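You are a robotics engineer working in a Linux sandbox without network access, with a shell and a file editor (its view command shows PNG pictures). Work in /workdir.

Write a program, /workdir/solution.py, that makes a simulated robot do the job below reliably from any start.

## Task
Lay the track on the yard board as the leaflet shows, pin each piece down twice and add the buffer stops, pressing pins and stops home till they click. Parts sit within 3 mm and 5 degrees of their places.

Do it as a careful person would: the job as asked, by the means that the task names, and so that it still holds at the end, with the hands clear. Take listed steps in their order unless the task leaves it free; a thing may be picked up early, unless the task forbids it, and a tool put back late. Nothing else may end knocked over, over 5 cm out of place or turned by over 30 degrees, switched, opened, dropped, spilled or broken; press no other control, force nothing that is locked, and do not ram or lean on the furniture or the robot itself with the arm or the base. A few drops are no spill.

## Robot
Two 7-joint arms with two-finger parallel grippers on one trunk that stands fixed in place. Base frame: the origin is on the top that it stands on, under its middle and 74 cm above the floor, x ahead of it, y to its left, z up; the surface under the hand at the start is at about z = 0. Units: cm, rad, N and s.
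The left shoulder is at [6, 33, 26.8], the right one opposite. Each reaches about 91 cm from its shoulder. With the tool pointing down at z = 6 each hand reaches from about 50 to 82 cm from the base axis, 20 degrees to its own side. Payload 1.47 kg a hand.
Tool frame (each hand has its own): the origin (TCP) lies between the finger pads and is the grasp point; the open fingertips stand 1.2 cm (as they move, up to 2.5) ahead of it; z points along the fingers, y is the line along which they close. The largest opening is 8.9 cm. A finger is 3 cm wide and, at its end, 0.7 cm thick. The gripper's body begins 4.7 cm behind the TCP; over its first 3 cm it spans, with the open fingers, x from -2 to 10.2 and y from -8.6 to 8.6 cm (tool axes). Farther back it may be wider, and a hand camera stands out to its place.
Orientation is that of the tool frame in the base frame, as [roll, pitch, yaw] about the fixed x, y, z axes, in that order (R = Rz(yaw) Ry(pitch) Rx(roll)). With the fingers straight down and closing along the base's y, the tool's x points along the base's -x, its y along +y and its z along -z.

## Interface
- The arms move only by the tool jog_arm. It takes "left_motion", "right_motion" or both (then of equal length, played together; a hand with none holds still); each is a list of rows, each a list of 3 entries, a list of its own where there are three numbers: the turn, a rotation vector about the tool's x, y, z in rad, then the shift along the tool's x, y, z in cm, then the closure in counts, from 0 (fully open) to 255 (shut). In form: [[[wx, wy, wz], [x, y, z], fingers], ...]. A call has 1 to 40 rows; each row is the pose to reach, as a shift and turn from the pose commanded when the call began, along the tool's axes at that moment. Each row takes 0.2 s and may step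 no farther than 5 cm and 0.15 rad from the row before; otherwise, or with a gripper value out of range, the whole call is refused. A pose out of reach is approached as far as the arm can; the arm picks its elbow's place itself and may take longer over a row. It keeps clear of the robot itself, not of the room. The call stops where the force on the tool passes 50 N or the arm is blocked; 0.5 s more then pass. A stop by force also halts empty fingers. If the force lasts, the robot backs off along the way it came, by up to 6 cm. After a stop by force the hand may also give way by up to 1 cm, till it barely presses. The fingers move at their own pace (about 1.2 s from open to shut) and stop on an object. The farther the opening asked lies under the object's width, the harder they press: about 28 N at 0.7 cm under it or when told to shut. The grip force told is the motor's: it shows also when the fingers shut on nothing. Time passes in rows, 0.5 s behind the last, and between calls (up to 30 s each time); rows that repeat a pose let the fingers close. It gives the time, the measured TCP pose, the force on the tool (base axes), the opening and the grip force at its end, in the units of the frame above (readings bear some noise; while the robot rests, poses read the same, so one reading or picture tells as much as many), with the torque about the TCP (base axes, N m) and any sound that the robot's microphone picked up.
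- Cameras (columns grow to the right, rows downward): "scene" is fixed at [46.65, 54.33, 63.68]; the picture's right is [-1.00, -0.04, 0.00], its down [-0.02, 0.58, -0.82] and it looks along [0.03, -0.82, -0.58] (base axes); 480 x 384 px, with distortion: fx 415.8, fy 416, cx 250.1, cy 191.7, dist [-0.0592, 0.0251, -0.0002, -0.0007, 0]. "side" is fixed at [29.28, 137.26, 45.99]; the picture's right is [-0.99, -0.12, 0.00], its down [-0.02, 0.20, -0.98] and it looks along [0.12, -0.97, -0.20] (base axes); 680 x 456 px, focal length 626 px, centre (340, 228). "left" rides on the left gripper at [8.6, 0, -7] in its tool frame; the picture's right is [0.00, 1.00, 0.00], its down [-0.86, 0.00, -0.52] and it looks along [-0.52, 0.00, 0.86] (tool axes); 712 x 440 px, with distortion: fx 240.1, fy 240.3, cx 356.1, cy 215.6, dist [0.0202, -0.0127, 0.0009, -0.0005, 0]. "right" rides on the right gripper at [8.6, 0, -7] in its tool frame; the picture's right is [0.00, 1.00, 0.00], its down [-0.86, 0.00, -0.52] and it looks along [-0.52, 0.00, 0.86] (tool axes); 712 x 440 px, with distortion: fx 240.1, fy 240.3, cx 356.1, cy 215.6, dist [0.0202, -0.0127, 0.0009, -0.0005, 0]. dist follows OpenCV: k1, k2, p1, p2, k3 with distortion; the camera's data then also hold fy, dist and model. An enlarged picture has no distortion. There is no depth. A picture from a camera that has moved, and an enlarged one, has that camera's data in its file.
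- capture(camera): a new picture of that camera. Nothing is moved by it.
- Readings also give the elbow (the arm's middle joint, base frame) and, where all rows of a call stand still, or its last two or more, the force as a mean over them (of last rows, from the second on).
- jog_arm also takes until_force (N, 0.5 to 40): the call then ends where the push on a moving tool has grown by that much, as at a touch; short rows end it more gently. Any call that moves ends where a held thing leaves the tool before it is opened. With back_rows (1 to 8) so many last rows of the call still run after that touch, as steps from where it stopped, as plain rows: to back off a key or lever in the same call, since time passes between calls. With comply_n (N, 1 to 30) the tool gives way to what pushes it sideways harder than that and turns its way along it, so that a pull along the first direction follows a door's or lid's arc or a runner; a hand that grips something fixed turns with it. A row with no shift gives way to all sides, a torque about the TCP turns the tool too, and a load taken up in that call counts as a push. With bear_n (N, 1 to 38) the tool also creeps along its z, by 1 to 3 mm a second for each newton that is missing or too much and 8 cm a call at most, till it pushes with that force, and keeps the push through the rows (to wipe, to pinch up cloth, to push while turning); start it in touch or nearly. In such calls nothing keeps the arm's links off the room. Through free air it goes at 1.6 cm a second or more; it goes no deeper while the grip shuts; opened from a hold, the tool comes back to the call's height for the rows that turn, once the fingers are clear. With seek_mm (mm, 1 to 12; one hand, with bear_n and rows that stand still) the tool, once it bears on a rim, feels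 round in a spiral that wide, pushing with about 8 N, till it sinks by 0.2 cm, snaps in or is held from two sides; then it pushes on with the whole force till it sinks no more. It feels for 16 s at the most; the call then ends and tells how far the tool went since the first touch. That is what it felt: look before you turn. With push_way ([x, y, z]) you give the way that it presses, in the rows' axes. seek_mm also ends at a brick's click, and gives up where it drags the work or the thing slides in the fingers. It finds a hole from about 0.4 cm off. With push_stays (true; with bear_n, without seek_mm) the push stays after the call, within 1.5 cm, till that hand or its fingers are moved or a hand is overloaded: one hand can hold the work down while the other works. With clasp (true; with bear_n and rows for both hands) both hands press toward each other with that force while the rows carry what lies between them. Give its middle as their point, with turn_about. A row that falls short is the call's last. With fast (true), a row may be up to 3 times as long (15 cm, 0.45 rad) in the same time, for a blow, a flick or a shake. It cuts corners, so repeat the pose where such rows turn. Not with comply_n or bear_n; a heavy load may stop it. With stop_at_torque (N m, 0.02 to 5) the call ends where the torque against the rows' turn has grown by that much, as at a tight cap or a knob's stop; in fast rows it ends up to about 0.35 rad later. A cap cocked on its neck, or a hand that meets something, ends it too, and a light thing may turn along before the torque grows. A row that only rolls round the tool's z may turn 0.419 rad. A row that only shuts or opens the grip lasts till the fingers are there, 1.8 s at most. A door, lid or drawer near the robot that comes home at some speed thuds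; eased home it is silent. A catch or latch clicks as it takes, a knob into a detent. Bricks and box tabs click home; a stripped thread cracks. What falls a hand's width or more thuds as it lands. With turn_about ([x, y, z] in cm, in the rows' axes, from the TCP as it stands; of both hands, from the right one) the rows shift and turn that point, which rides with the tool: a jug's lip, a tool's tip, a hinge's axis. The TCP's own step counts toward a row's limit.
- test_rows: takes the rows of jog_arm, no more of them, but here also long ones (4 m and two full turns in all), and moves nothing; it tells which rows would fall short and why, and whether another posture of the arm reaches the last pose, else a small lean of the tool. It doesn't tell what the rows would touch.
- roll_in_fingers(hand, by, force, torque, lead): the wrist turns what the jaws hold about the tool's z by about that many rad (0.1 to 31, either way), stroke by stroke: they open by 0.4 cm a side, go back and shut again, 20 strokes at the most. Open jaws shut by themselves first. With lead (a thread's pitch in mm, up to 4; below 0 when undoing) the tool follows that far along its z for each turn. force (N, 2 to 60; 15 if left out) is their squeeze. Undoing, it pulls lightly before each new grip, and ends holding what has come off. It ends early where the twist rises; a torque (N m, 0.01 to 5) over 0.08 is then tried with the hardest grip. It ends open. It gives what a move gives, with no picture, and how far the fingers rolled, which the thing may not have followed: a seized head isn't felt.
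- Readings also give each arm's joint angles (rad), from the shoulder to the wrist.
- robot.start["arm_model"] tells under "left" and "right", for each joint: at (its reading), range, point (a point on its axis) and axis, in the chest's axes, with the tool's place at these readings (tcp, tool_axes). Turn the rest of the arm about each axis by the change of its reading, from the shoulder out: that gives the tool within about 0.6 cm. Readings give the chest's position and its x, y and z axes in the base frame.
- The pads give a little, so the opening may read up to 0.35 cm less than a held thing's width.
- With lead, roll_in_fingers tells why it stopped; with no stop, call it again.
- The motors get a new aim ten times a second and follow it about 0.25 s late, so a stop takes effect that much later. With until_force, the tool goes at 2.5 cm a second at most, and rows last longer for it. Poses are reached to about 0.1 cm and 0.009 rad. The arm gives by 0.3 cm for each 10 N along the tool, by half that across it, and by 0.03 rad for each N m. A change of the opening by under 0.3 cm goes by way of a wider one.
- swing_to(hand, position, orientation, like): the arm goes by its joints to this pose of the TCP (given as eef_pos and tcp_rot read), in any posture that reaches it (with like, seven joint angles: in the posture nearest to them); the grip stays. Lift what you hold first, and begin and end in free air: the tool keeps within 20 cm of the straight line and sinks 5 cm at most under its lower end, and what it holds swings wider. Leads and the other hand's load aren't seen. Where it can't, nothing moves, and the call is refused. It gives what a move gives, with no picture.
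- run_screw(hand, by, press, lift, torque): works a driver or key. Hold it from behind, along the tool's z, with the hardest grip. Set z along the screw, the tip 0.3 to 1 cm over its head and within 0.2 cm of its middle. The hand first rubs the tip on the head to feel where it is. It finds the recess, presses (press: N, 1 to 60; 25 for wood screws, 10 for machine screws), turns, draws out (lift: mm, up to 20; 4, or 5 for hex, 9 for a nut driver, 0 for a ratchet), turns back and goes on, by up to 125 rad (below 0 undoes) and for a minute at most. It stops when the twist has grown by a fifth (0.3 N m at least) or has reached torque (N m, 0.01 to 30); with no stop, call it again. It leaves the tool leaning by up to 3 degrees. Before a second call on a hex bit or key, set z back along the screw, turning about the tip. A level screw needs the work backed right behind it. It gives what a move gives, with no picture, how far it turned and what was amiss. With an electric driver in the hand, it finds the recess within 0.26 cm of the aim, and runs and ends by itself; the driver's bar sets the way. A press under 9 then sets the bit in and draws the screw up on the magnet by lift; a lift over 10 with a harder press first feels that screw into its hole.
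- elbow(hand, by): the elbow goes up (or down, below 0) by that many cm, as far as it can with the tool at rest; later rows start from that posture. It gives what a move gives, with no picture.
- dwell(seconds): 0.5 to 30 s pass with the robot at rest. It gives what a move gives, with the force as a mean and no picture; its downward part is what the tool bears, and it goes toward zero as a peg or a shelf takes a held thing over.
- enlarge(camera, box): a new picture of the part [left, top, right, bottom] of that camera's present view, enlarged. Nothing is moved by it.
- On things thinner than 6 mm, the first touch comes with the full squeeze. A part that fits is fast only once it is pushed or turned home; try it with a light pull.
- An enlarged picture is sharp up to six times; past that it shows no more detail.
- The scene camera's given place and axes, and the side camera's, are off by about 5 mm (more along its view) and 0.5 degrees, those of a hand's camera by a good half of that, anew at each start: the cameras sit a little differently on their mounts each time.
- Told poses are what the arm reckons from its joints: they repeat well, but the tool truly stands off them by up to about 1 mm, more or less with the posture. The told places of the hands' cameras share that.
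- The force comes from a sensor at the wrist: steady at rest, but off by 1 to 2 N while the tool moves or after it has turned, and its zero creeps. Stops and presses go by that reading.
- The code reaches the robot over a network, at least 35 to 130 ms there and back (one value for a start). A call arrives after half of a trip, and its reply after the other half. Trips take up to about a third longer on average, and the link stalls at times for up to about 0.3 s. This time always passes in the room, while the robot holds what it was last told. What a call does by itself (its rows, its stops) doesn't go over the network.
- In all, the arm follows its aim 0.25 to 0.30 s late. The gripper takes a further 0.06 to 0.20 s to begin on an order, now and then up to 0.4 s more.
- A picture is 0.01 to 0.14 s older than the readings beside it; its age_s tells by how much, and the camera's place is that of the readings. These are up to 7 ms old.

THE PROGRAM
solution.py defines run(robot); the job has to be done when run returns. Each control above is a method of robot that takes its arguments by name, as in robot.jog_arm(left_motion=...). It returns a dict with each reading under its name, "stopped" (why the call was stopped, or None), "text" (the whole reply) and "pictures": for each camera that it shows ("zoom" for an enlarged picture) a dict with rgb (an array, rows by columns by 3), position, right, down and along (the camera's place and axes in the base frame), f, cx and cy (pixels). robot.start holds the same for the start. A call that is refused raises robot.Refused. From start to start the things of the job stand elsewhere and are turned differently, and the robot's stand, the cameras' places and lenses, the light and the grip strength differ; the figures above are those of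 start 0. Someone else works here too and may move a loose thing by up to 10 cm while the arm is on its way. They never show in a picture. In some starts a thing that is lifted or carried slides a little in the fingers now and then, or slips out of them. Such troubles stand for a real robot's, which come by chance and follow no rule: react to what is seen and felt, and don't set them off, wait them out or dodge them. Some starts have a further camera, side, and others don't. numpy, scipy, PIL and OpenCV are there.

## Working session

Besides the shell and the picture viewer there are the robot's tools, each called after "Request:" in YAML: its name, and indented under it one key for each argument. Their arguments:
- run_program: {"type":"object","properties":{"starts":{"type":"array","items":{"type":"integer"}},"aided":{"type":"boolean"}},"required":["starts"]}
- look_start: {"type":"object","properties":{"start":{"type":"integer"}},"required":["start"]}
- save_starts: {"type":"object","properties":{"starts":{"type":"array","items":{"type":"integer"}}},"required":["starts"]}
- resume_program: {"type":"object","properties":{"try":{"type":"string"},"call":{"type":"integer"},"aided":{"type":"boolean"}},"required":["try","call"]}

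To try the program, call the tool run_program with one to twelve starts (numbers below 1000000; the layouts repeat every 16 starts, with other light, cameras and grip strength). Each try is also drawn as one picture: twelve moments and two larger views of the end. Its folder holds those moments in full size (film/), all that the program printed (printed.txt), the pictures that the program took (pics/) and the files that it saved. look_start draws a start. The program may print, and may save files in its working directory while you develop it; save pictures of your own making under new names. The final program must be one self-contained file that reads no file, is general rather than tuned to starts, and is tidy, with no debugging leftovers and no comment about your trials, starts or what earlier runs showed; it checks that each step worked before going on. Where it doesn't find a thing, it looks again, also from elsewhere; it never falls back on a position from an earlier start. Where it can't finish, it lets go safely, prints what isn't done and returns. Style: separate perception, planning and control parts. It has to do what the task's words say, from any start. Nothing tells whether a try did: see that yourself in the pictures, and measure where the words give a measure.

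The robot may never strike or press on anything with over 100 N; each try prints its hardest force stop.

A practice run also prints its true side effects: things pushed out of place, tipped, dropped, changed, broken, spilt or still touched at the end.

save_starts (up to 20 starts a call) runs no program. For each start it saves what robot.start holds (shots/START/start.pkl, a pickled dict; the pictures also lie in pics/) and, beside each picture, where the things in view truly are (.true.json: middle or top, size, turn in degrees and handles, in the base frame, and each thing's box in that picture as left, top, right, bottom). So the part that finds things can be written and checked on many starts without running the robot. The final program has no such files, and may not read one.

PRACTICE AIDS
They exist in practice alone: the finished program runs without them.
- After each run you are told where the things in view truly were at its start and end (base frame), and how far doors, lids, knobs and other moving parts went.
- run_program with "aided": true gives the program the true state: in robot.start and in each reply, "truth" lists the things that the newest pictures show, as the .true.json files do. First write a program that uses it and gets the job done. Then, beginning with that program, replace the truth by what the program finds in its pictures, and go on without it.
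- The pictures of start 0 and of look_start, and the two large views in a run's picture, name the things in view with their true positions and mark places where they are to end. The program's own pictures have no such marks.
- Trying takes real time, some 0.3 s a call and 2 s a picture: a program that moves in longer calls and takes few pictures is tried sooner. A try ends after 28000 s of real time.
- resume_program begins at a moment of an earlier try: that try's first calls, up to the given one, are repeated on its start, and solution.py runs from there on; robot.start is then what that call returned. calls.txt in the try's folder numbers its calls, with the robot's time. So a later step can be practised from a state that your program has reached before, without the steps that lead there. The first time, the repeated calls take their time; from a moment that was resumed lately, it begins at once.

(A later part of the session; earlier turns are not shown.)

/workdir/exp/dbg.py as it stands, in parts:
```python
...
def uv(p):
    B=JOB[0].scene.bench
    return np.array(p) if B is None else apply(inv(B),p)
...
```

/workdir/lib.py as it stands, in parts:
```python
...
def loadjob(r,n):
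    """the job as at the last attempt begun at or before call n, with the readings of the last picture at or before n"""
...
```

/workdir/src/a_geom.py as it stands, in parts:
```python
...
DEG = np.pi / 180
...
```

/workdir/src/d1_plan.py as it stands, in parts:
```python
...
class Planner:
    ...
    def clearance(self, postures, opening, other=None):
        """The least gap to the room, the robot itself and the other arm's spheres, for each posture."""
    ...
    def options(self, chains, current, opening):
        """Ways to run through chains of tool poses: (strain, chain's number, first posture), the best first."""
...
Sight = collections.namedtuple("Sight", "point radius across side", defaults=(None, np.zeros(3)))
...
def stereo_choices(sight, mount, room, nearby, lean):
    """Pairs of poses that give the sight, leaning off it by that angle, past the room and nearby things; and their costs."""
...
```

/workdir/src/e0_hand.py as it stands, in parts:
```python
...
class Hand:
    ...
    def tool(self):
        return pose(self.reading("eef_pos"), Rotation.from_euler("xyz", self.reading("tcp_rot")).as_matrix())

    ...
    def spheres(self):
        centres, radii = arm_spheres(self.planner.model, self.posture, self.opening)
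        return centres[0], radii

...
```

```bash
cd /workdir && cat src/d2_grasp.py
```

```text
class Relief:
    """The heights of the things on the table, as a map."""

    CELL = 0.1

    def __init__(self, bench, boxes):
        self.to_map = inv(bench @ pose((-70, -45, 0)))
        heights = np.zeros((750, 1500), np.float32)
        for points in sorted((box.corners() for box in boxes), key=lambda points: points[:, 2].max()):
            cells = np.round(apply(self.to_map, points)[:, :2] / self.CELL).astype(np.int32)
            cv2.fillConvexPoly(heights, cv2.convexHull(cells), float(points[:, 2].max()))
        self.maps = {0: heights}

    def at(self, points, margin=0.0):
        """The greatest height within that margin of each point."""
        if margin not in self.maps:
            self.maps[margin] = ndimage.maximum_filter(self.maps[0], 2 * round(margin / self.CELL) + 1)
        cells = np.round(apply(self.to_map, points)[..., :2] / self.CELL).astype(int)
        cells = np.clip(cells, 0, np.array(self.maps[0].shape[::-1]) - 1)
        return self.maps[margin][cells[..., 1], cells[..., 0]]


Grasp = collections.namedtuple("Grasp", "name tool width opening cost")


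def grasps_at(name, tips, axes, width, cost):
    """Grasps with the middle of the shut fingertips at that point, from a roomy and from a narrow opening."""
    tool = backed(pose(tips, axes), fingertip(width))
    return [Grasp(name, tool, width, width + room, cost + extra) for room, extra in ((1.4, 0), (0.7, 1))]


def needle_grasps(pin):
    """Ways to hold a lying pin by its needle, with the head standing out on the side away from the camera."""
    axis = pin.frame[:3, 2]
    if not -0.3 < axis[2] < 0.75:
        return []
    axes = axes_from(axis[2] * axis - EZ, axis)
    return [grasp for depth, cost in ((0.48, 0), (0.33, 1.5)) for gap in (0.2, 0.5) for grasp in grasps_at(
        "needle", pin.middle + axes @ (HEAD_HALF + gap + FINGER_HALF, 0, depth), axes, 0.14, cost + 3 * (gap - 0.2))]


def top_grasps(pin, depth=HEAD_GRIP):
    """Ways to hold a pin that stands on its needle, with the fingertips that far under the middle of its head."""
    axis = pin.frame[:3, 2]
    if axis[2] > -0.9:
        return []
    return [grasp for yaw in compass(12) for grasp in grasps_at(
        "top", pin.middle + depth * axis, axes_from(axis, heading(yaw)), 2 * HEAD_RADIUS, 0)]


def pinches(pin, axes):
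    """Grasps with these tool axes that get a bite on both sides of a pin's head and keep off its needle.

    One costs the more, the higher and the steeper the pin would still be when it is let go over the table.
    """
    def cover(points):
        return np.minimum(FINGER_HALF - 0.1 - np.abs(points[:, 0] - offset), depth - points[:, 2]).max(initial=-1)

    to_tool = pin.frame[:3, :3].T @ axes
    head, needle = np.vstack(HEAD_SOLIDS) @ to_tool, np.outer(np.linspace(HEAD_HALF, NEEDLE_END, 16), to_tool[2])
    half, slant = head[:, 1].max(), np.arcsin(min(abs(to_tool[2, 1]), 1))
    sides, needle = [head[side * head[:, 1] > half - 0.03] for side in (1, -1)], needle[np.abs(needle[:, 1]) > half + 0.05]
    down, grasps = setting_way(Part("pin", pose(axes=to_tool.T))), []
    steepness = max(0, abs(down @ to_tool[2]) - 0.2)
    for depth, offset in itertools.product((0.45, 0.28, 0.1, -0.05, -0.17), np.arange(-7, 8) * 0.25):
        bite = min(0.6, *map(cover, sides))
        if bite > 0.12 and cover(needle) < -0.16:
            drop = max(0, down @ (offset, 0, depth) + np.abs(down) @ (FINGER_HALF, half + 0.7, 0) - (head @ down).max())
            cost = 14 * (0.6 - bite) + 1.2 * offset ** 2 + 5 * np.sin(2 * slant) + 6 * drop + 12 * steepness
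            grasps += grasps_at("move", pin.middle + axes @ (offset, 0, depth), axes, 2 * half, cost)
    return grasps


def head_grasps(pin, relief):
    """Ways to lift a pin by its head: for each way to point the tool, the best one that has room."""
    chosen = []
    for yaw, tilt in itertools.product(bearing(pin.frame[:3, 2]) + compass(16), (0, 20, -20, 40, -35, 55)):
        best, least = [], np.inf
        for grasp in sorted(pinches(pin, pointing_down(yaw, tilt * DEG)), key=lambda grasp: grasp.cost):
            cost = grasp.cost + tightness(grasp, relief) if grasp.cost < least else np.inf
            if cost < least:
                best, least = [grasp._replace(cost=grasp.cost + abs(tilt) / 15)], cost
        chosen += best
    return chosen


def stop_grasps(stop):
    """Ways to hold a stop: across its width with the beam toward the camera to fit it, or anyhow to move it."""
    grasps, axes = [], stop.frame[:3, :3]
    if axes[2, 2] > 0.999:
        for tilt, offset, height in itertools.product((0, 15, -15), (0, 0.6, -0.6), (1.0, 1.5)):
            tips = apply(stop.frame, (offset, 0, height + FINGER_HALF * np.sin(abs(tilt) * DEG)))
            cost = abs(tilt) / 10 + abs(offset) + 3 * (height - 1)
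            grasps += grasps_at("fit", tips, axes @ pointing_down(np.pi, tilt * DEG), STOP_WIDTH, cost)
    middle = apply(stop.frame, 1.45 * EZ)
    for closing, width, extra in ((axes[:, 1], STOP_WIDTH, 0), (axes[:, 0], 2.5, 3)):
        if abs(closing[2]) < 0.6:
            for side, tilt, offset, depth in itertools.product((-1, 1), (0, 25, 45, -25), (0, 0.8, -0.8), (0.5, 0, -0.4)):
                tool = axes_from(closing[2] * closing - EZ, side * np.cross(EZ, closing)) @ rot(tilt * DEG * EY)
                still_off = angle_between(setting_way(stop.moved(inv(pose(axes=tool)))), -axes[:, 2] @ tool)
                cost = 8 + extra + abs(tilt) / 25 + abs(offset) - 3 * depth + 6 * still_off
                grasps += grasps_at("move", middle + tool @ (offset, 0, depth), tool, width, cost)
    return grasps


def piece_grasps(piece):
    """Ways to hold a track piece by its ballast, or if need be by its rails, so that the camera sees both rings."""
    bend, grasps = ROADS[piece.kind][0], []
    best, lengths = (4.0, (4.0, 4.6, 5.2)) if piece.kind == "point" else (8.4, np.arange(3.4, 13.5))
    holds = [("fit", TRACK_WIDTH, 0.38, tilt, (tilt / 9) ** 2) for tilt in (0, 7, 14, 21, 28)]
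    holds += [("rails", RAILS_WIDTH, 0.82, 0, 14)]
    for length, back, (name, width, height, tilt, cost) in itertools.product(lengths, (0, np.pi), holds):
        share = length / PIECE_LENGTH
        extra = (length + FINGER_HALF) ** 2 / (2 * CURVE_RADIUS) if piece.kind == "point" else 0.0
        tips = road(bend, share, extra / 2) + (height + FINGER_HALF * np.sin(tilt * DEG)) * EZ
        axes = piece.frame[:3, :3] @ pointing_down(bend * CURVE_ANGLE * share + back, tilt * DEG)
        for grasp in grasps_at(name, apply(piece.frame, tips), axes, width + extra, cost + 0.25 * abs(length - best)):
            sight = apply(inv(grasp.tool) @ piece.frame, rings_of(piece.kind)) - CAMERA_PLACE
            angles = np.arctan2(-sight[:, 0], sight[:, 2])
            if -6.5 * DEG < angles.min() and angles.max() < 65 * DEG:
                grasps.append(grasp)
    return grasps


def alike(grasp, other):
    """Whether two grasps are of one sort and close along much the same line."""
    return other is not None and grasp.name == other.name and abs(grasp.tool[:3, 1] @ other.tool[:3, 1]) > 0.95


@functools.lru_cache
def finger_undersides(width, opening):
    """Points under all that the fingers sweep as they shut from that opening, in the tool frame."""
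    tip, points = max(fingertip(width), fingertip(opening)), []
    for half, thickness, back in ((FINGER_HALF - 0.05, 0.72, 0), (1.1, 1.45, 1.0), (1.6, 2.2, 3.6)):
        points += [(x, side * y, tip - back) for x in np.linspace(-half, half, 13) for side in (-1, 1)
                   for y in np.linspace(width / 2, opening / 2 + thickness, 6)]
    return np.array(points + [(x, side * (opening / 2 + y), tip - back) for x in (-FINGER_HALF, FINGER_HALF)
                              for side in (-1, 1) for y in (0, 0.7) for back in np.arange(0.4, 3, 0.4)])


def hand_is_clear(relief, tool, opening):
    """Whether the gripper's body and camera stay over the things on the table."""
    spheres = hand_spheres(opening)
    spheres = spheres[spheres[:, 2] < -3]
    centres = apply(tool, spheres[:, :3])
    return np.all(centres[:, 2] - spheres[:, 3] > relief.at(centres, 2.0) + 0.3)


def tightness(grasp, relief):
    """A cost that grows as the room for the hand shrinks; infinite where there is none."""
    points, cost = apply(grasp.tool, finger_undersides(grasp.width, grasp.opening)), np.inf
    for margin, price in ((0, 7), (0.1, 3), (0.3, 0.7), (0.6, 0)):
        if np.any(points[:, 2] < relief.at(points, margin) + 0.04):
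            break
        cost = price
    return cost if np.isfinite(cost) and hand_is_clear(relief, grasp.tool, grasp.opening) else np.inf


def places_of(goal):
    """The frames in which a part fills its place; a straight may lie either way round."""
    return [goal.frame] + [goal.frame @ flat_pose(PIECE_LENGTH, 0, 0, np.pi)] * (goal.kind == "straight")


def neighbours(part, others, gap):
    """Those of the others that come within that gap of the part, the nearest first."""
    gaps = [distance_to(part.boxes(), other.corners()).min() for other in others]
    return [others[k] for k in np.argsort(gaps) if gaps[k] < gap and others[k] is not part]


def lowest_point(tool, opening, load=None):
    """The height of the lowest point of the fingers and their load."""
    points = corners((-FINGER_HALF, -opening / 2 - 0.7, 0), (FINGER_HALF, opening / 2 + 0.7, fingertip(opening)))
    if load is not None:
        shape = np.vstack([*HEAD_SOLIDS, NEEDLE_END * EZ])
        points = np.vstack([points, apply(load.frame, shape) if load.kind == "pin" else load.corners()])
    return apply(tool, points)[:, 2].min()


def approach(tool, opening, load=None):
    """The way down to this pose, from the height at which the hand is carried about."""
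    return [raised(tool, max(1.5, CARRY_HEIGHT - lowest_point(tool, opening, load))), tool]


def way_inward(pin, bench, relief):
    """Offsets that take a pin from the table's edge, low over what lies there, before it is lifted higher."""
    if apply(inv(bench), pin.middle)[1] > -22:
        return []
    inward = 7 * bench[:3, 1]
    lift = (relief.at(pin.middle + np.outer(np.linspace(0, 1, 8), inward), 4.6).max() + 0.6) * EZ
    return [0.5 * EZ, lift, lift + inward]


def pinning_chains(load, ring):
    """Ways to bring a held pin's needle to a ring: each begins with the camera straight over it."""
    upright = axes_from(load.frame[:3, 2] + 2 * EZ, EX).T
    tip, chains = apply(load.frame, NEEDLE_END * EZ), []
    for yaw in compass(12):
        axes = pointing_down(yaw) @ upright
        over, tool = approach(pose(ring - axes @ tip, axes), 2 * HEAD_RADIUS, load)
        chains.append([pose(-CAMERA_PLACE[0] * heading(yaw)) @ over, over, tool])
    return chains


def hands_fit(hold, grasp):
    """Whether one hand can come down to the grasp while the other, shut, stays in the holding pose."""
    still, moving = hand_spheres(0), hand_spheres(grasp.opening)
    centres = np.array([apply(tool, moving[:, :3]) for tool in approach(grasp.tool, grasp.opening)])
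    return (norm(centres[:, :, None] - apply(hold, still[:, :3])) - moving[:, 3:] - still[:, 3]).min() > 0.8


def setting_way(load):
    """The direction in the tool frame that should point down as the load is set on the table."""
    axis = load.frame[:3, 2]
    if load.kind != "pin":
        down = -axis
    else:
        down = -EX if abs(axis[2]) > 0.85 else unit(EZ - axis[2] * axis)
    lean = min(angle_between(down, EZ), (50 if down[0] < 0 else 30) * DEG)
    return np.cos(lean) * EZ + np.sin(lean) * unit(down * LEVEL)


def lying(pin):
    """The pin as it lies once it has tipped over."""
    return Part("pin", pin_pose(pin.middle, heading(bearing(pin.frame[:3, 2]))))


def free_spots(scene, relief, size, shoulders):
    """Flat, empty spots of that radius on the table or the tray, the best for both arms first."""
    spots = apply(scene.bench, grid_points((28, 13), 1.0) + (32, -9, 0))
    levels = Relief(scene.bench, scene.fixtures()).at(spots)
    rim = relief.at(spots[:, None] + 0.7 * size * np.array([heading(angle) for angle in compass(12)]))
    good = (relief.at(spots, size) < levels + 0.01) & (rim.min(axis=1) > levels - 0.01) & (np.abs(levels - BOARD_TOP) > 0.01)
    spots[:, 2] = levels
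    cost = sum(0.2 * np.maximum(0, np.abs(norm((spots - shoulder)[:, :2]) - 48) - 14) for shoulder in shoulders)
    cost += 0.3 * np.maximum(0, 20 - norm(spots)) + 0.5 * levels + 0.04 * np.abs(apply(inv(scene.bench), spots)[:, 1] + 8)
    chosen = []
    for spot in spots[good][np.argsort(cost[good])]:
        if all(norm(spot - other) > 4 for other in chosen):
            chosen.append(spot)
    return chosen[:5]


def setting_poses(load, opening, spots, relief):
    """Tool poses that set the load down on one of the spots, and their costs."""
    down, poses, costs = setting_way(load), [], []
    middle = apply(load.frame, 1.2 * EZ) if load.kind == "pin" else load.middle
    for (rank, spot), yaw in itertools.product(enumerate(spots), compass(12)):
        axes = pointing_down(yaw) @ axes_from(down, EX).T
        tool = pose(spot - axes @ middle, axes)
        tool = raised(tool, spot[2] + 0.05 - lowest_point(tool, opening, load))
        if hand_is_clear(relief, tool, opening + 1.5):
            poses.append(tool)
            costs.append(0.5 * rank)
    return poses, costs


def taking_poses(pin, giver):
    """For the hand that takes a pin from the other: two poses to look from, the way in, and the grasp."""
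    grasp = backed(pose(apply(pin, HEAD_GRIP * EZ), axes_from(pin[:3, 2], giver[:3, 2])), fingertip(2 * HEAD_RADIUS))
    return [grasp @ pose((2.5, side, -6.5)) for side in (-6.5, 6.5)] + [backed(grasp, 2.2), grasp]


def offering_poses(load, bench, side):
    """Poses, low over the middle of the table, in which the hand of that side holds a pin's head out to the other."""
    poses, costs = [], []
    for along, aside, yaw in itertools.product((14, 20, 26, 32, 38, 44), (-6, -12), (0, 20, -20, 40, -40)):
        axes = pointing_down((yaw + (90 if side == "left" else -90)) * DEG, -41 * DEG)
        poses.append(pose(apply(bench, (along, aside, CARRY_HEIGHT + 2.4)) - axes @ load.middle, axes))
        costs.append(abs(along - 38) / 15 + abs(aside) / 20 + abs(yaw) / 60)
    return poses, costs


def holding_poses(scene, relief, pin):
    """Poses in which shut fingers, leaning away from a pin in the cork, hold its tray down; and their costs.

    A pose costs the more, the harder it must press so that the pull does not tip the tray over one of its edges.
    """
    on_cork = grid_points(CORK_HALF - 1.3, 1.9) + CORK_TOP * EZ
    on_tray = [(x, -7.6, TRAY_TOP) for x in (-10, -7.8, 0, 7.8)] + [(-14.25, y, BATTEN_TOP) for y in (-3, 0.5)]
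    edges, pulled = np.array(TRAY_BLOCKS[0])[:, :2], apply(inv(scene.tray), pin.middle)[:2]
    poses, costs = [], []
    for place in np.vstack([on_cork, on_tray]):
        spot = apply(scene.tray, place)
        away = (spot - pin.middle) * LEVEL
        if 5.5 < norm(away) < 14 and relief.at(spot, 2.0) < spot[2] + 0.1:
            for yaw, tilt in itertools.product(bearing(-away) + np.arange(-90, 91, 30) * DEG, (42, 52)):
                axes = pointing_down(yaw, tilt * DEG)
                tool = pose(spot - axes @ (-FINGER_HALF, 0, fingertip(0)), axes)
                if heading(yaw) @ EY < 0.2 and hand_is_clear(relief, tool, 0):
                    poses.append(tool)
                    costs.append(8 * np.max((edges - pulled) / (edges - place[:2])))
    return poses, np.array(costs)


def search_offsets(first, spacing):
    """Where to try next round a spot that was missed: along the first direction, then all round."""
    angles = bearing(first) + np.array([0, 180, 60, 240, 120, 300]) * DEG
    return [np.zeros(3)] + [spacing * heading(angle) for angle in angles] + [side * 2 * spacing * unit(first) for side in (1, -1)]
```

```bash
cd /workdir && sed -n 1050,1092p runs/034_start65/log.txt | cut -c1-260; tail -5 runs/034_start65/swings.txt | cut -c1-400
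```

```text
# 729 swi r t1181 [-23.52  -0.96  20.05] F [ 1.  -0.1 -1. ] w 1.89   
# 730 swi l t1182 [ 31.63 -16.49   9.68] F [ 0.3  0.1 -0.2] w 3.2   
# 731 swi l t1184 [29.09 -6.37  9.64] F [ 0.  -0.1 -0.3] w 3.2   
# 732 swi l t1185 [26.35  3.69  9.66] F [ 0.2  0.7 -0.6] w 3.2   
# 733 pic l
# 734 jog l t1188 [26.33  3.73  6.24] F [-0.3 -0.5  0.2] w 3.2 uf  
> push_in  left  0.25
# 735 jog l t1189 [26.28  3.76  5.87] F [ 0.  -0.3  0.2] w 3.2   
# 736 jog l t1191 [26.51  3.59  5.01] F [ 1.3 -3.6 -3.2] w 3.2 uf stopped in row 6 (left hand): the force on the tool changed by as much as was asked; the commanded pose now lies on the row's line, as far along as the tool got ['heard: snap']
# 737 jog l t1193 [26.49  3.58  4.96] F [ 0.  -2.8 -0.3] w 3.2 uf stopped in row 6 (left hand): the force on the tool changed by as much as was asked; the commanded pose now lies on the row's line, as far along as the tool got 
# 738 jog l t1194 [26.66  3.57  5.02] F [-0.2 -0.1  0. ] w 4.4   
# 739 jog l t1196 [26.65  3.57  8.6 ] F [ 0.4 -0.1  0.2] w 4.4   
STEP 16 call 739
> attempt  stop(27.11,-12.14,3.50|-135,0)
> measure_place  stop(27.11,-12.14,3.50|-135,0)
# 740 swi l t1198 [ 45.93 -47.56  19.98] F [-0.1 -0.4 -0.1] w 4.4   
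# 741 swi r t1201 [ 25.44 -11.6   13.28] F [-1.9 -0.4  1.7] w 1.89   
# 742 pic r
# 743 jog r t1202 [17.66 -3.96 13.28] F [-1.8 -0.4  1.6] w 1.89   
# 744 pic r
PAIR 742 744 x [20.21, -10.39, 2.1] 6 cpu1.1 doubts tray 
= find_in_both   [26.35 -2.92  2.1 ] -> [26.37 -3.05  2.12]
> find  
> inspect  stop(53.37,-9.85,2.00|-83,0) right
> observe  [53.4 -9.8  2. ] r5 right stop(53.37,-9.85,2.00|-83,0)
# 745 REFUSED swing_to was refused: it found no way there; nothing moved
# 745 REFUSED swing_to was refused: it found no way there; nothing moved
# 745 REFUSED swing_to was refused: it found no way there; nothing moved
# 745 REFUSED swing_to was refused: it found no way there; nothing moved
# 745 REFUSED swing_to was refused: it found no way there; nothing moved
# 745 REFUSED swing_to was refused: it found no way there; nothing moved
# 745 REFUSED swing_to was refused: it found no way there; nothing moved
# 745 REFUSED swing_to was refused: it found no way there; nothing moved
# 745 REFUSED swing_to was refused: it found no way there; nothing moved
# 745 REFUSED swing_to was refused: it found no way there; nothing moved
# 745 REFUSED swing_to was refused: it found no way there; nothing moved
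# 745 REFUSED swing_to was refused: it found no way there; nothing moved
# 745 REFUSED swing_to was refused: it found no way there; nothing moved
# 745 REFUSED swing_to was refused: it found no way there; nothing moved
!! 744 observe the right arm finds no clear way
> recover  None
STEP 16 call 744
> attempt  stop(27.11,-12.14,3.50|-135,0)
792 right -0.192 0.129 -0.098 1.967 0.019 1.049 -1.869 0.886 -0.13 -0.059 2.456 0.204 0.991 -2.441 0.85 -0.127 -0.019 2.454 0.209 0.993 -2.445
796 right 0.723 -0.382 -0.134 2.681 0.101 1.044 -2.601 0.848 -0.129 -0.021 2.456 0.21 0.992 -2.445 0.84 -0.129 -0.014 2.457 0.209 0.991 -2.447
800 right 0.719 -0.375 -0.127 2.677 0.103 1.042 -2.601 0.842 -0.129 -0.015 2.456 0.211 0.992 -2.447 0.834 -0.133 -0.007 2.459 0.209 0.991 -2.447
804 right 0.712 -0.38 -0.122 2.679 0.103 1.044 -2.602 0.836 -0.129 -0.009 2.456 0.211 0.993 -2.447 0.829 -0.126 0.0 2.452 0.209 0.995 -2.443
808 right 0.707 -0.382 -0.119 2.683 0.11 1.04 -2.608 -0.212 0.126 -0.075 1.971 0.01 1.045 -1.863 -0.183 0.129 -0.103 1.967 0.016 1.047 -1.862
```

```bash
cd /workdir && cat src/e1_scout.py exp/dbg.py
```

```text
# Rows along the table in which to search: the distance from the board's middle, the radius of each
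# sight, and the side (along, aside) to look from.
SEARCH_ROWS = [(-23, 13, (0, -1)), (-12, 14, (0, 0)), (2, 13, (0, 0)), (-23, 13, (0, 1)), (-8, 13, (0, -1)),
               (-20, 13, (1, 0)), (-20, 13, (-1, 0)), (-5, 13, (1, 0)), (-5, 13, (-1, 0))]


class Scout:
    """Takes the hands' cameras where they are needed, and keeps the scene up to date."""

    def __init__(self, left, right):
        self.left, self.right = left, right
        self.scene = Scene()

    def get_bearings(self, pictures):
        """Find the board and the cameras' true places, then look over the table until the whole kit has shown."""
        def all_there():
            return not collections.Counter(step.kind for step in STEPS) - collections.Counter(part.kind for part in scene.loose)

        scene = self.scene
        self.spot_board(pictures)
        self.calibrate(self.left)
        self.left.make_room()
        self.calibrate(self.right)
        self.measure_board()
        for along in (-32, -6, 20, 46):
            with contextlib.suppress(Trouble):
                self.observe(Sight(apply(scene.bench, (along, -13, 1)), 20, bearing(scene.bench[:3, 0])))
        self.search(all_there, SEARCH_ROWS[:3])
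        scene.note_beds()

    def set_board(self, board, bench):
        self.scene.board = board
        self.scene.bench = board if board[:3, 0] @ bench[:3, 0] > 0 else board @ turn(np.pi * EZ)
        self.left.planner.room = self.right.planner.room = ROBOT_STAND + room_behind(self.scene.bench)

    def spot_board(self, pictures):
        """Find the board roughly in the first pictures; failing that, turn the hands' cameras and look again."""
        hands = self.left, self.right
        views = [View(pictures["scene"])] + [View(pictures[hand.side], hand.tool, hand.mount, hand.opening) for hand in hands]
        for twist in (-0.5, 1.0, -0.5, None):
            board, score = max((match_board(view, 45 * EX, 80, 0.4, compass(144)) for view in views), key=lambda one: one[1])
            if score > 0.42:
                return self.set_board(board, bench_frame(views, board))
            for hand in hands if twist else ():
                hand.move(raised(hand.aim, 2) @ turn(twist * EZ))
                views.append(hand.look())
        raise Trouble("the yard board is not to be seen")

    def measure_board(self):
        scene = self.scene
        for aside, radius in ((0, 19), (-5, 22), (2, 16)):
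            sight = Sight(apply(scene.bench, (0, aside, BOARD_TOP)), radius, bearing(scene.bench[:3, 0]))
            board = find_board(self.stereo([self.right], sight), scene.board)
            if board is not None:
                return self.set_board(board, scene.bench)
        raise Trouble("the holes in the yard board are not to be seen")

    def calibrate(self, hand):
        """Find how the hand's camera sits on its mount, from the fingers against a plain background."""
        bench, twists = self.scene.bench, np.array([0, 20, -20, 45, -45]) * DEG
        for along, aside in ((16, -46), (24, -36), (14, -26), (30, -48), (18, -12), (36, -20)):
            place = apply(bench, (along, aside, 22))
            with contextlib.suppress(Trouble):
                hand.travel([[pose(place, pointing_down(bearing(-bench[:3, 1]) + twist, 22 * DEG))] for twist in twists],
                            3 * np.abs(twists))
                views = []
                for opening in (2.0, FULL_OPENING):
                    hand.grip(opening)
                    views.append(hand.look(apply(hand.tool, 1.5 * EZ), 1.8 + 0.35 * opening))
                hand.mount = mount_from_fingers(views, hand.mount)
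                break
        hand.grip(3.0)

    def stereo(self, hands, sight, nearby=()):
        """Two views that give the sight, by whichever of the hands gets there best."""
        best = (np.inf,)
        for lean in np.array([0, 20, 35]) * DEG:
            for rank, hand in enumerate(hands):
                if best[0] > 2 + 5 * lean + 2 * rank:
                    pairs, costs = stereo_choices(sight, hand.mount, hand.planner.room, nearby, lean)
                    cost = np.min(hand.strains(pairs) + costs, initial=np.inf) + 2 * rank
                    best = min(best, (cost, hand, pairs, costs), key=lambda choice: choice[0])
        if not np.isfinite(best[0]):
            raise Trouble("no camera gets a view of that spot")
        _, hand, pairs, costs = best
        hand.claim(sight.point, sight.radius + 14)
        second = pairs[hand.travel(pairs, costs)][1]
        first_view = hand.look(sight.point, sight.radius)
        hand.move(second, step=4.5)
        return first_view, hand.look(sight.point, sight.radius)

    def observe(self, sight, hand=None, without=None):
        """Take in the sight, with that hand if it can, and return the loose parts that show."""
        hand = hand or self.right
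        nearby = [box for box in self.scene.boxes(without) if 0 < box.distance(sight.point) < 5 and sight.radius < 8]
        views = self.stereo([one for one in (hand, hand.other) if one.is_free], sight, nearby)
        return self.scene.update(views, sight.point, sight.radius)

    def survey(self, spot):
        """Look over the table round that spot."""
        self.observe(Sight(spot * LEVEL + EZ, 15, bearing(self.scene.bench[:3, 0])))

    def inspect(self, part, hand=None):
        """The part as it shows from close by. If it is gone, its surroundings are looked over."""
        if part.kind in ROADS:
            sight = Sight(part.middle, 10, bearing(part.frame[:3, 0]))
        elif part.kind == "stop" and part.frame[2, 2] < 0.7:
            sight = Sight(part.middle, 5, bearing(part.frame[:3, 1]), unit(part.frame[:3, 2] * LEVEL))
        else:
            sight = Sight(part.middle, 5)
        seen = [one for one in self.observe(sight, hand, part) if one.kind == part.kind]
        nearest = min(seen, key=lambda one: norm(one.middle - part.middle), default=None)
        if nearest is not None and norm(nearest.middle - part.middle) < 2.5:
            return nearest
        self.scene.forget(part)
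        raise Trouble(f"the {part.kind} is not where it was", part.middle)

    def measure_place(self, step):
        """Find from close by where the holes or the socket of that step are; covered ones count as they were known."""
        scene, is_piece = self.scene, step in PIECES
        marks = apply(step.frame, rings_of(step.kind) * LEVEL if is_piece else [PEG_LENGTH * EZ])
        guesses = apply(scene.board, marks)
        radius, across = (10, bearing(scene.goal(step).frame[:3, 0])) if is_piece else (6, None)
        views = self.stereo([self.right, self.left], Sight(guesses.mean(axis=0), radius, across))
        scene.update(views, guesses.mean(axis=0), radius)
        seen = [find_in_both(views, find_hole if is_piece else find_socket, guess) for guess in guesses]
        if any(place is None for place in seen):
            return
        if is_piece:
            scene.measured.update(dict.fromkeys([step] + pins_of(step), flat_fit(marks, seen, 0)))
        else:
            scene.follow(guesses[0], seen[0])

    def search(self, is_found, rows):
        """Look at unclear things and along these rows, until is_found() holds."""
        scene = self.scene
        for aside, radius, (x, y) in rows:
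            across, side = bearing(scene.bench[:3, abs(x)]), scene.bench[:3, :3] @ (x, y, 0)
            sights = [Sight(point, 5, across, side) for point in scene.doubts[:4]]
            sights += [Sight(apply(scene.bench, (along, aside, 1)), radius, across, side) for along in (20, 38, 56, 2, -16, -34)]
            for sight in sights:
                if is_found():
                    return
                with contextlib.suppress(Trouble):
                    self.observe(sight)

    def find(self, kind):
        """The loose parts of that kind; if none is known, the table is searched until one shows."""
        def known():
            return [part for part in self.scene.loose if part.kind == kind]

        self.search(known, SEARCH_ROWS)
        if not known():
            raise Trouble(f"no loose {kind} is to be seen")
        return known()



import time,pickle,traceback,base64,zlib
np.set_printoptions(precision=2,suppress=True,linewidth=250)
LOG=open('log.txt','w')
def log(*a): print(*a,file=LOG,flush=True)
_call=Link.call
NCALL=[0]; HANDS={}; JOB=[]; RESUME=None; MAXCALL=2500; STOP_AFTER=None; NOTES=[]
class Halt(BaseException): pass
def _c(self,name,**k):
    if NCALL[0]>=MAXCALL: raise Halt()
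    NCALL[0]+=1
    q0=self.readings.get('%s_joint angles'%k.get('hand'))
    try: r=_call(self,name,**k)
    except Trouble as e: log('#',NCALL[0],'REFUSED',e); NCALL[0]-=1; raise
    h=k.get('hand') or k.get('camera') or ('left' if 'left_motion' in k else 'right')
    if name=='swing_to': print(NCALL[0],h,*q0,*np.round(k['like'],3),*r[h+'_joint angles'],file=open('swings.txt','a'))
    if name in('capture','enlarge'):
        p=r['pictures']['zoom' if name=='enlarge' else h]
        R=self.readings
        pickle.dump(dict(cam=h,pic={a:b for a,b in p.items() if a!='rgb'},sig=int(np.asarray(p['rgb'],np.int64).sum()),read={a:b for a,b in R.items() if a.startswith(('left_','right_'))},truth=r.get('truth'),mount=HANDS[h].mount if h in HANDS else None),open('v%04d.pkl'%NCALL[0],'wb'))
        log('#',NCALL[0],'pic',h[0])
    elif name!='test_rows':
        log('#',NCALL[0],name[:3],h[0],'t%.0f'%r['time'],uv(r[h+'_eef_pos']),'F',np.array(r[h+'_force']),'w',r[h+'_grip_width'],'uf' if 'until_force' in k else '',r['stopped'] or '',[l for l in r['text'].split('\n') if not l.startswith(('left_','right_','time','chest','stopped','hardest','stops so')) and 'joints allow' not in l and 'mean' not in l] or '')
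    return r
Link.call=_c
def uv(p):
    B=JOB[0].scene.bench
    return np.array(p) if B is None else apply(inv(B),p)
def desc(p):
    if isinstance(p,Part):
        B=JOB[0].scene.bench; a=(p.frame[:3,2] if p.kind=='pin' else p.frame[:3,0])@B[:3,:3]
        return '%s(%.2f,%.2f,%.2f|%.0f,%.0f)'%(p.kind,*uv(p.middle),bearing(a)/DEG,np.arcsin(np.clip(a[2],-1,1))/DEG)
    if isinstance(p,Sight): return '%s r%d'%(uv(p.point).round(1),p.radius)
    if isinstance(p,Hand): return p.side
    if isinstance(p,Way): return 'Way(%.1f %s %s %s)'%(p.cost,desc(p.part),p.hand.side,[(g.name,round(g.opening,1),round(g.cost,1)) for g in p.grasps[:1]])
    if isinstance(p,(float,int,bool,np.floating,np.bool_)): return '%.2f'%p
    if isinstance(p,np.ndarray) and p.shape==(3,): return str(uv(p))
    if p is None: return 'None'
    return ''
def wrap(owner,name,before=True):
    f=owner[name] if isinstance(owner,dict) else getattr(owner,name)
    def g(*a,**k):
        if before: log('>',name,*map(desc,a))
        try: r=f(*a,**k)
        except Exception as e:
            if not hasattr(e,'told'):
                e.told=1; log('!!',NCALL[0],name,e if isinstance(e,Trouble) else traceback.format_exc()); NOTES.append('%d:%s'%(NCALL[0],str(e)[:60]))
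            raise
        if not before: log('=',name,*map(desc,a),'->',desc(r))
        return r
    if isinstance(owner,dict): owner[name]=g
    else: setattr(owner,name,g)
for _o,_ns in ((Scout,'calibrate inspect observe measure_place find get_bearings'),(Handler,'pick put_down move_aside clear_round hand_over pull_from_cork tug'),(Job,'set_piece insert_pin push_in press_home recover review attempt stand_clear')):
    for _n in _ns.split():
        if hasattr(_o,_n): wrap(_o,_n)
for _n in 'find_held_pin find_held_piece pin_slide ring_error find_in_both mount_from_fingers'.split(): wrap(globals(),_n,False)
_upd=Scene.update
def _u(self,views,centre,radius):
    t=time.process_time(); n=len(self.done); r=_upd(self,views,centre,radius)
    log('PAIR',NCALL[0]-2,NCALL[0],'x',np.round(centre,2).tolist(),radius,'cpu%.1f'%(time.process_time()-t),*map(desc,r),'doubts',*[uv(d) for d in self.doubts],'tray' if self.tray is not None else 'NOTRAY','UNDONE' if len(self.done)<n else '')
    return r
Scene.update=_u
def _pack(job):
    sc=job.scene; P=lambda p:None if p is None else (p.kind,p.frame)
    return dict(n=NCALL[0],start=JOB[1],scene={k:v for k,v in vars(sc).items() if k not in('loose','done','measured')},loose=[P(p) for p in sc.loose],done=[STEPS.index(s) for s in sc.done],measured={STEPS.index(s):v for s,v in sc.measured.items()},
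        hands={s:dict({k:v for k,v in vars(h).items() if k not in('link','other','planner','lens','load')},load=P(h.load)) for s,h in HANDS.items()})
_att=Job.attempt
def _a(self,step):
    if STOP_AFTER is not None and STEPS.index(step)>STOP_AFTER: raise Halt()
    log('STEP',STEPS.index(step),'call',NCALL[0]); pickle.dump(_pack(self),open('s%04d.pkl'%NCALL[0],'wb')); return _att(self,step)
Job.attempt=_a
_ini=Job.__init__
def _i(self,robot):
    st=pickle.loads(zlib.decompress(base64.b64decode(RESUME))) if RESUME else None
    now=dict(robot.start)
    if st:
        robot.start.update(st['start']); robot.start['pictures']={h:dict(p,rgb=np.zeros((440,712,3))) for h,p in st['start']['pictures'].items()}
    _ini(self,robot); HANDS.update(left=self.left,right=self.right)
    s0={k:v for k,v in robot.start.items() if k not in('text','truth')}; s0['pictures']={h:{a:b for a,b in p.items() if a!='rgb'} for h,p in s0['pictures'].items()}
    JOB[:]=[self,s0]
    if st:
        self.link.readings.update(now); sc=self.scene; vars(sc).update(st['scene']); NCALL[0]=st['n']
        sc.loose=[Part(*p) for p in st['loose']]; sc.done=[STEPS[k] for k in st['done']]; sc.measured={STEPS[k]:v for k,v in st['measured'].items()}; self.handler.tried=[]
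        for s,h in HANDS.items(): vars(h).update(st['hands'][s]); h.load=h.load and Part(*h.load)
        self.scout.set_board(sc.board,sc.bench); self.scout.get_bearings=lambda p:None
Job.__init__=_i
_run=run
def run(robot):
    try: _run(robot)
    except Halt: print('halted')
    except Exception: log(traceback.format_exc()); print(traceback.format_exc()[-600:])
    print(NCALL[0],'calls',len(NOTES),'troubles')
```

```bash
cd /workdir && cat lib.py | head -60; cat src/d0_kin.py; ls runs/034_start65 | grep -v pkl; grep -h REFUSED runs/03[0-4]_*/log.txt | cut -d' ' -f4- | sort | uniq -c
```

```text
import glob,pickle,os,sys,time,json
from PIL import Image
for _f in sorted(glob.glob('/workdir/src/*.py')): exec(compile(open(_f).read(),_f,'exec'))
np.set_printoptions(precision=3,suppress=True,linewidth=200)
def save(f,a): Image.fromarray(np.clip(np.asarray(a),0,255).astype(np.uint8)).save(f)
def start(i): return pickle.load(open(f'shots/{i}/start.pkl','rb'))
def toolof(r,h): return pose(r[h+'_eef_pos'],Rotation.from_euler('xyz',r[h+'_tcp_rot']).as_matrix())
def views(d,only=None):
    ix=f'{d}/index.json'
    if not os.path.exists(ix): json.dump({str(int(np.array(Image.open(f).convert('RGB'),np.int64).sum())):f for f in glob.glob(d+'/pics/*.png')},open(ix,'w'))
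    sig=json.load(open(ix)); out={}
    for f in sorted(glob.glob(d+'/v*.pkl')):
        n=int(f[-8:-4])
        if only is not None and n not in only: continue
        r=pickle.load(open(f,'rb'))
        if str(r['sig']) not in sig: continue
        r['pic']['rgb']=np.array(Image.open(sig[str(r['sig'])]).convert('RGB')); v=View(r['pic']); v.told=v.frame; v.cam=r['cam']; v.truth=r['truth']; v.read=r['read']; v.n=n
        if v.cam in('left','right'): v.tool=toolof(r['read'],v.cam); v.opening=r['read'][v.cam+'_grip_width']
        if r.get('mount') is not None: v.frame=v.tool@r['mount']
        elif (d,v.cam) in MOUNTS: v.frame=v.tool@MOUNTS[d,v.cam]
        out[n]=v
    return out
def ortho(v,F,x0,x1,y0,y1,z,res):
    X,Y=np.meshgrid(np.arange(x0,x1,res),np.arange(y1,y0,-res)); m=v.project(apply(F,np.stack([X,Y,X*0+z],-1))).astype(np.float32)
    return cv2.remap(v.rgb,m[...,0],m[...,1],cv2.INTER_LINEAR)
def grid(ims,n):
    h=max(i.shape[0] for i in ims);w=max(i.shape[1] for i in ims)
    M=np.zeros((h*((len(ims)+n-1)//n),w*n,3),np.uint8)
    for k,i in enumerate(ims): M[k//n*h:k//n*h+i.shape[0],k%n*w:k%n*w+i.shape[1]]=np.clip(i if i.ndim==3 else i[...,None],0,255)
    return M
def label(im,t): 
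    im=np.ascontiguousarray(np.clip(im,0,255).astype(np.uint8)); cv2.putText(im,str(t),(3,14),0,.5,(0,255,255),1,cv2.LINE_AA); return im
MOUNTS=pickle.load(open('/workdir/exp/mounts.pkl','rb')) if os.path.exists('/workdir/exp/mounts.pkl') else {}
NOM=pose([8.6,0,-7],Rotation.from_matrix(np.array([[0,1,0],[-.8556,0,-.5177],[-.5177,0,.8556]]).T).as_matrix())
def runs(p): return sorted(glob.glob('runs/%s_*'%p),key=lambda s:int(s.split('start')[1]))
def trueboard(d):
    import tr
    t=[t for t in tr.truth(int(d.split('start')[1])%16) if t['name']=='yard board'][0]; return flat_pose(*t['centre'][:2],0,t['yaw']*DEG)
def drawpin(v,P,o=None,r=2.4,size=260):
    c=v.project(apply(P,[0,0,.6])); s=size/(2*r*v.scale(P[:3,3])); A=np.array([[s,0,size/2-s*c[0]],[0,s,size/2-s*c[1]]])
    im=np.ascontiguousarray(np.clip(cv2.warpAffine(v.rgb,A,(size,size),flags=cv2.INTER_CUBIC)*1.3,0,255).astype(np.uint8)); f=lambda p:np.round((p*s+A[:,2])*16).astype(np.int32)
    m=np.zeros((size,size),np.uint8)
    for so in HEAD_SOLIDS: cv2.fillConvexPoly(m,cv2.convexHull(f(v.project(apply(P,so)))),1,shift=4)
    for k in cv2.findContours(m,cv2.RETR_EXTERNAL,cv2.CHAIN_APPROX_NONE)[0]:
        for p in k[::3,0]: im[p[1],p[0]]=(0,255,0)
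    cv2.circle(im,tuple(int(x) for x in f(v.project(apply(P,[0,0,NEEDLE_END])))),40,(0,255,0),1,cv2.LINE_AA,4)
    if o is not None:
        for p in f(o.pixels[::2])//16:
            if 0<=p[0]<size and 0<=p[1]<size: im[p[1],p[0]]=(0,200,255)
    return im
def pairs(d):
    V=views(d); out=[]
    for l in open(d+'/log.txt'):
        if l.startswith('PAIR'):
            w=l.split(); p=np.array(eval(l[l.index('['):l.index(']')+1])); r=float(l[l.index(']')+1:].split()[0])
            if int(w[1]) in V and int(w[2]) in V: out.append(((V[int(w[1])],V[int(w[2])]),p,r))
    return out
def truepins(d):
    import tr
    return [t for t in tr.truth(int(d.split('start')[1])%16) if t['name']=='push pin']
# ======================================================================================
# Planning
# ======================================================================================

class ArmModel:
    """Forward and inverse kinematics of one arm, for many postures at once."""

    def __init__(self, start, side):
        model = start["arm_model"][side]
        chest = pose(start["chest position"], np.array(start["chest axes"]).T)
        self.side = side
        self.zero = np.array(model["at"])
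        self.low, self.high = np.array(model["range"]).T
        self.points = apply(chest, model["point"])
        self.axes = unit(np.array(model["axis"]) @ chest[:3, :3].T)
        tool_axes = Rotation.from_euler("xyz", start[side + "_tcp_rot"]).as_matrix()
        self.tool = pose(start[side + "_eef_pos"], tool_axes)
        self.skews = np.array([np.cross(np.eye(3), axis) for axis in self.axes])
        self.shoulder = self.points[0]

    def forward(self, postures):
        """Tool poses, and each joint's point and axis, for an array of postures."""
        change = np.atleast_2d(postures) - self.zero
        count = len(change)
        R, t = np.tile(np.eye(3), (count, 1, 1)), np.zeros((count, 3))
        points, axes = np.empty((count, 7, 3)), np.empty((count, 7, 3))
        for j, skew in enumerate(self.skews):
            points[:, j] = R @ self.points[j] + t
            axes[:, j] = R @ self.axes[j]
            angle = change[:, j, None, None]
            R = R @ (np.eye(3) + np.sin(angle) * skew + (1 - np.cos(angle)) * (skew @ skew))
            t = points[:, j] - R @ self.points[j]
        tools = np.tile(np.eye(4), (count, 1, 1))
        tools[:, :3, :3] = R @ self.tool[:3, :3]
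        tools[:, :3, 3] = R @ self.tool[:3, 3] + t
        return tools, points, axes

    def jacobian(self, postures):
        """Tool poses and Jacobians; lengths count in units of 30 cm so that they weigh like angles."""
        tools, points, axes = self.forward(postures)
        linear = np.cross(axes, tools[:, None, :3, 3] - points) / 30
        return tools, np.concatenate([linear, axes], axis=2).transpose(0, 2, 1)

    def solve(self, targets, seeds, rounds=40):
        """Postures for the target poses, each found from its seed, and which of them get there."""
        q = np.array(seeds, float)
        targets = np.broadcast_to(targets, (len(q), 4, 4))
        busy = np.arange(len(q))
        for _ in range(rounds):
            tools, J = self.jacobian(q[busy])
            error = np.hstack([(targets[busy, :3, 3] - tools[:, :3, 3]) / 30,
                               rotvec(targets[busy, :3, :3] @ tools[:, :3, :3].transpose(0, 2, 1))])
            far = norm(error) > 1e-3
            busy, J, error = busy[far], J[far], error[far]
            if not len(busy):
                break
            Jt = J.transpose(0, 2, 1)
            step = (Jt @ np.linalg.solve(J @ Jt + 0.002 * np.eye(6), error[..., None]))[..., 0]
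            step *= np.minimum(1, 0.5 / np.maximum(np.abs(step).max(axis=1, keepdims=True), 1e-9))
            moved = q[busy] + step
            moved[:, 6] = (moved[:, 6] + np.pi) % (2 * np.pi) - np.pi
            moved[:, :6] = np.clip(moved[:, :6], self.low[:6], self.high[:6])
            q[busy] = moved
        reached = self.margin(q) >= 0
        reached[busy] = False
        return q, reached

    def seeds(self, target):
        """Postures from which to search: elbow upright or leaning either way, wrist plain or turned."""
        wrist = backed(target, 24)[:3, 3]
        sense = np.sign(self.axes[0][2])
        facing = bearing(np.cross(self.axes[1], EZ))
        swivel = self.zero[0] + sense * (bearing(wrist - self.shoulder) - facing)
        swivel = (swivel + np.pi) % (2 * np.pi) - np.pi
        return np.array([[swivel - lean, -0.2, lean, 2.0, twist, 1.3, 0.0]
                         for lean, twist in ((0, 0), (0, -1.3), (0, 1.3), (-0.7, 0), (0.7, 0), (-1.3, 0), (1.3, 0))])

    def margin(self, postures):
        return np.minimum(postures - self.low, self.high - postures).min(axis=-1)

    def pressing_way(self, posture):
        """Where to aim, for each cm down, so that the yielding joints push straight down and not aside."""
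        linear = self.jacobian(posture)[1][0, :3]
        give = linear @ linear[2]
        return -np.r_[np.clip(0.6 * give[:2] / give[2], -0.5, 0.5), 1]

    def dexterity(self, postures):
        return np.linalg.svd(self.jacobian(postures)[1], compute_uv=False)[:, -1]


calls.txt
film
film.png
log.txt
pics
printed.txt
solution.py
swings.txt
    230 swing_to was refused: it found no way there; nothing moved
```

```bash
cd /workdir && tail -25 lib.py; grep -c REFUSED runs/0[23]*_*/log.txt | grep -v ':0'; python3 - <<E
from lib import *
j=loadjob('034_65',744)
h=j.right
print(h.posture, j.uv(h.tool[:3,3]), h.tool[:3,3])
print('left',j.left.posture,j.left.tool[:3,3])
st=[p for p in j.scene.loose if p.kind=='stop'][0]; print(st.middle)
s=Sight(st.middle,5)
for hh in (j.right,j.left):
  for lean in (0,20*DEG):
    pairs_,costs=stereo_choices(s,hh.mount,hh.planner.room,[],lean)
    o=sorted(hh.planner.options(pairs_,hh.posture,hh.opening),key=lambda o:o[0]+costs[o[1]])
    print(hh.side,lean,len(o))
    for c,n,q in o[:6]: print(round(c,2),q,pairs_[n][0][:3,3],hh.planner.clearance(q,2,hh.other.spheres()))
E
```

```text
            w=l.split(); p=np.array(eval(l[l.index('['):l.index(']')+1])); r=float(l[l.index(']')+1:].split()[0])
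            if int(w[1]) in V and int(w[2]) in V: out.append(((V[int(w[1])],V[int(w[2])]),p,r))
    return out
def truepins(d):
    import tr
    return [t for t in tr.truth(int(d.split('start')[1])%16) if t['name']=='push pin']
def crop(v,p,r,size=260,gain=1.3):
    c=v.project(p); s=size/(2*r*v.scale(p)); A=np.array([[s,0,size/2-s*c[0]],[0,s,size/2-s*c[1]]])
    im=np.ascontiguousarray(np.clip(cv2.warpAffine(v.rgb,A,(size,size),flags=cv2.INTER_CUBIC)*gain,0,255).astype(np.uint8))
    return im,lambda P:np.round((v.project(P)*s+A[:,2])*16).astype(np.int32)
def rd(r): return 'runs/'+r.replace('_','_start')
def loadjob(r,n):
    """the job as at the last attempt begun at or before call n, with the readings of the last picture at or before n"""
    d=rd(r); pick=lambda c:pickle.load(open([f for f in sorted(glob.glob(d+'/%s0*.pkl'%c)+glob.glob(d+'/%s1*.pkl'%c)) if int(f[-8:-4])<=n][-1],'rb'))
    st=pick('s')
    class Rb: pass
    rb=Rb(); rb.start=dict(st['start']); rb.start['pictures']={h:dict(p,rgb=np.zeros((440,712,3))) for h,p in st['start']['pictures'].items()}
    J=Job(rb); sc=J.scene; vars(sc).update(st['scene'])
    try: J.link.readings.update(pick('v')['read'])
    except IndexError: pass
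    sc.loose=[Part(*p) for p in st['loose']]; sc.done=[STEPS[k] for k in st['done']]; sc.measured={STEPS[k]:v for k,v in st['measured'].items()}
    for h in (J.left,J.right): vars(h).update(st['hands'][h.side]); h.load=h.load and Part(*h.load)
    J.scout.set_board(sc.board,sc.bench); J.uv=lambda p:apply(inv(sc.bench),p); J.xy=lambda *p:apply(sc.bench,p)
    J.near=lambda *p:min(sc.loose,key=lambda q:norm(J.uv(q.middle)[:2]-p))
    return J
runs/025_start47/log.txt:1
runs/027_start60/log.txt:4
runs/027_start61/log.txt:1
runs/030_start52/log.txt:1
runs/030_start60/log.txt:1
runs/034_start65/log.txt:224
runs/034_start77/log.txt:4
[ 0.724 -0.389 -0.141  2.688  0.099  1.038 -2.601] [17.489 -4.21  13.28 ] [ 27.09 -15.8   13.28]
left [-0.056 -0.485 -0.005  2.581 -0.005  1.049 -0.063] [37.97 34.99 19.97]
[ 6.015 13.629  2.   ]
right 0 14
1.06 [ 1.373  0.2   -0.058  2.128  0.352  0.812 -1.677] [14.36  15.835 12.425] [2.822]
1.08 [ 1.406  0.2   -0.092  2.128  0.361  0.814 -1.683] [14.36  15.835 12.425] [2.823]
1.11 [ 1.413  0.334 -0.068  1.922  0.317  0.967 -1.985] [12.881 18.86  12.425] [1.378]
1.13 [ 1.434  0.334 -0.09   1.922  0.326  0.969 -1.991] [12.881 18.86  12.425] [1.379]
1.24 [ 1.09   0.344  0.285  1.929  0.177  0.941 -1.889] [12.881 18.86  12.425] [1.379]
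1.3 [ 1.05   0.206  0.276  2.134  0.262  0.793 -1.613] [14.36  15.835 12.425] [2.823]
right 0.3490658503988659 60
0.38 [ 1.351  0.043  0.001  2.367  0.646  0.535 -2.363] [12.881 14.979 13.586] [6.129]
0.43 [ 1.079  0.529  0.106  1.766  0.538  1.157 -2.264] [16.032 18.86   9.448] [3.795]
0.46 [ 1.228  0.53  -0.071  1.758  0.622  1.197 -2.316] [16.032 18.86   9.448] [3.794]
0.5 [ 1.266  0.532 -0.117  1.756  0.644  1.208 -2.329] [16.032 18.86   9.448] [3.795]
0.66 [ 1.123  0.261  0.075  2.125  0.727  0.857 -2.494] [15.353 16.388 11.401] [6.707]
0.67 [ 1.268  0.386 -0.08   1.921  0.44   1.105 -1.377] [16.867 14.771 10.007] [2.551]
left 0 15
2.14 [ 1.038 -0.749 -0.062  2.94   0.104  1.153 -2.589] [14.056 15.845 12.663] [2.779]
2.15 [ 0.935 -0.747  0.047  2.938  0.178  1.163 -2.655] [14.056 15.845 12.663] [2.779]
2.28 [ 0.789 -0.758  0.202  2.933  0.281  1.186 -2.748] [14.056 15.845 12.663] [2.778]
2.37 [ 1.352 -0.8   -0.403  2.939 -0.142  1.157 -2.373] [14.056 15.845 12.663] [2.784]
2.55 [ 1.748 -1.011 -0.816  2.914 -0.498  1.277 -2.045] [14.056 15.845 12.663] [2.778]
2.59 [ 1.81  -1.066 -0.875  2.907 -0.558  1.315 -1.985] [14.056 15.845 12.663] [2.793]
left 0.3490658503988659 74
0.45 [ 1.191 -0.487 -0.058  2.746  0.058  1.298 -1.98 ] [12.596 14.797 13.773] [6.238]
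0.57 [ 1.047 -0.488  0.084  2.745  0.113  1.304 -2.038] [12.596 14.797 13.773] [6.241]
0.57 [ 0.906 -0.354 -0.068  2.737  0.187  1.274 -2.364] [15.131 16.219 11.668] [7.603]
0.61 [ 1.397 -0.504 -0.263  2.746 -0.025  1.296 -1.894] [12.596 14.797 13.773] [6.241]
0.63 [ 0.99  -0.358 -0.153  2.738  0.162  1.27  -2.339] [15.131 16.219 11.668] [7.6]
0.76 [ 0.864 -0.502  0.265  2.742  0.185  1.316 -2.113] [12.596 14.797 13.773] [6.241]
```

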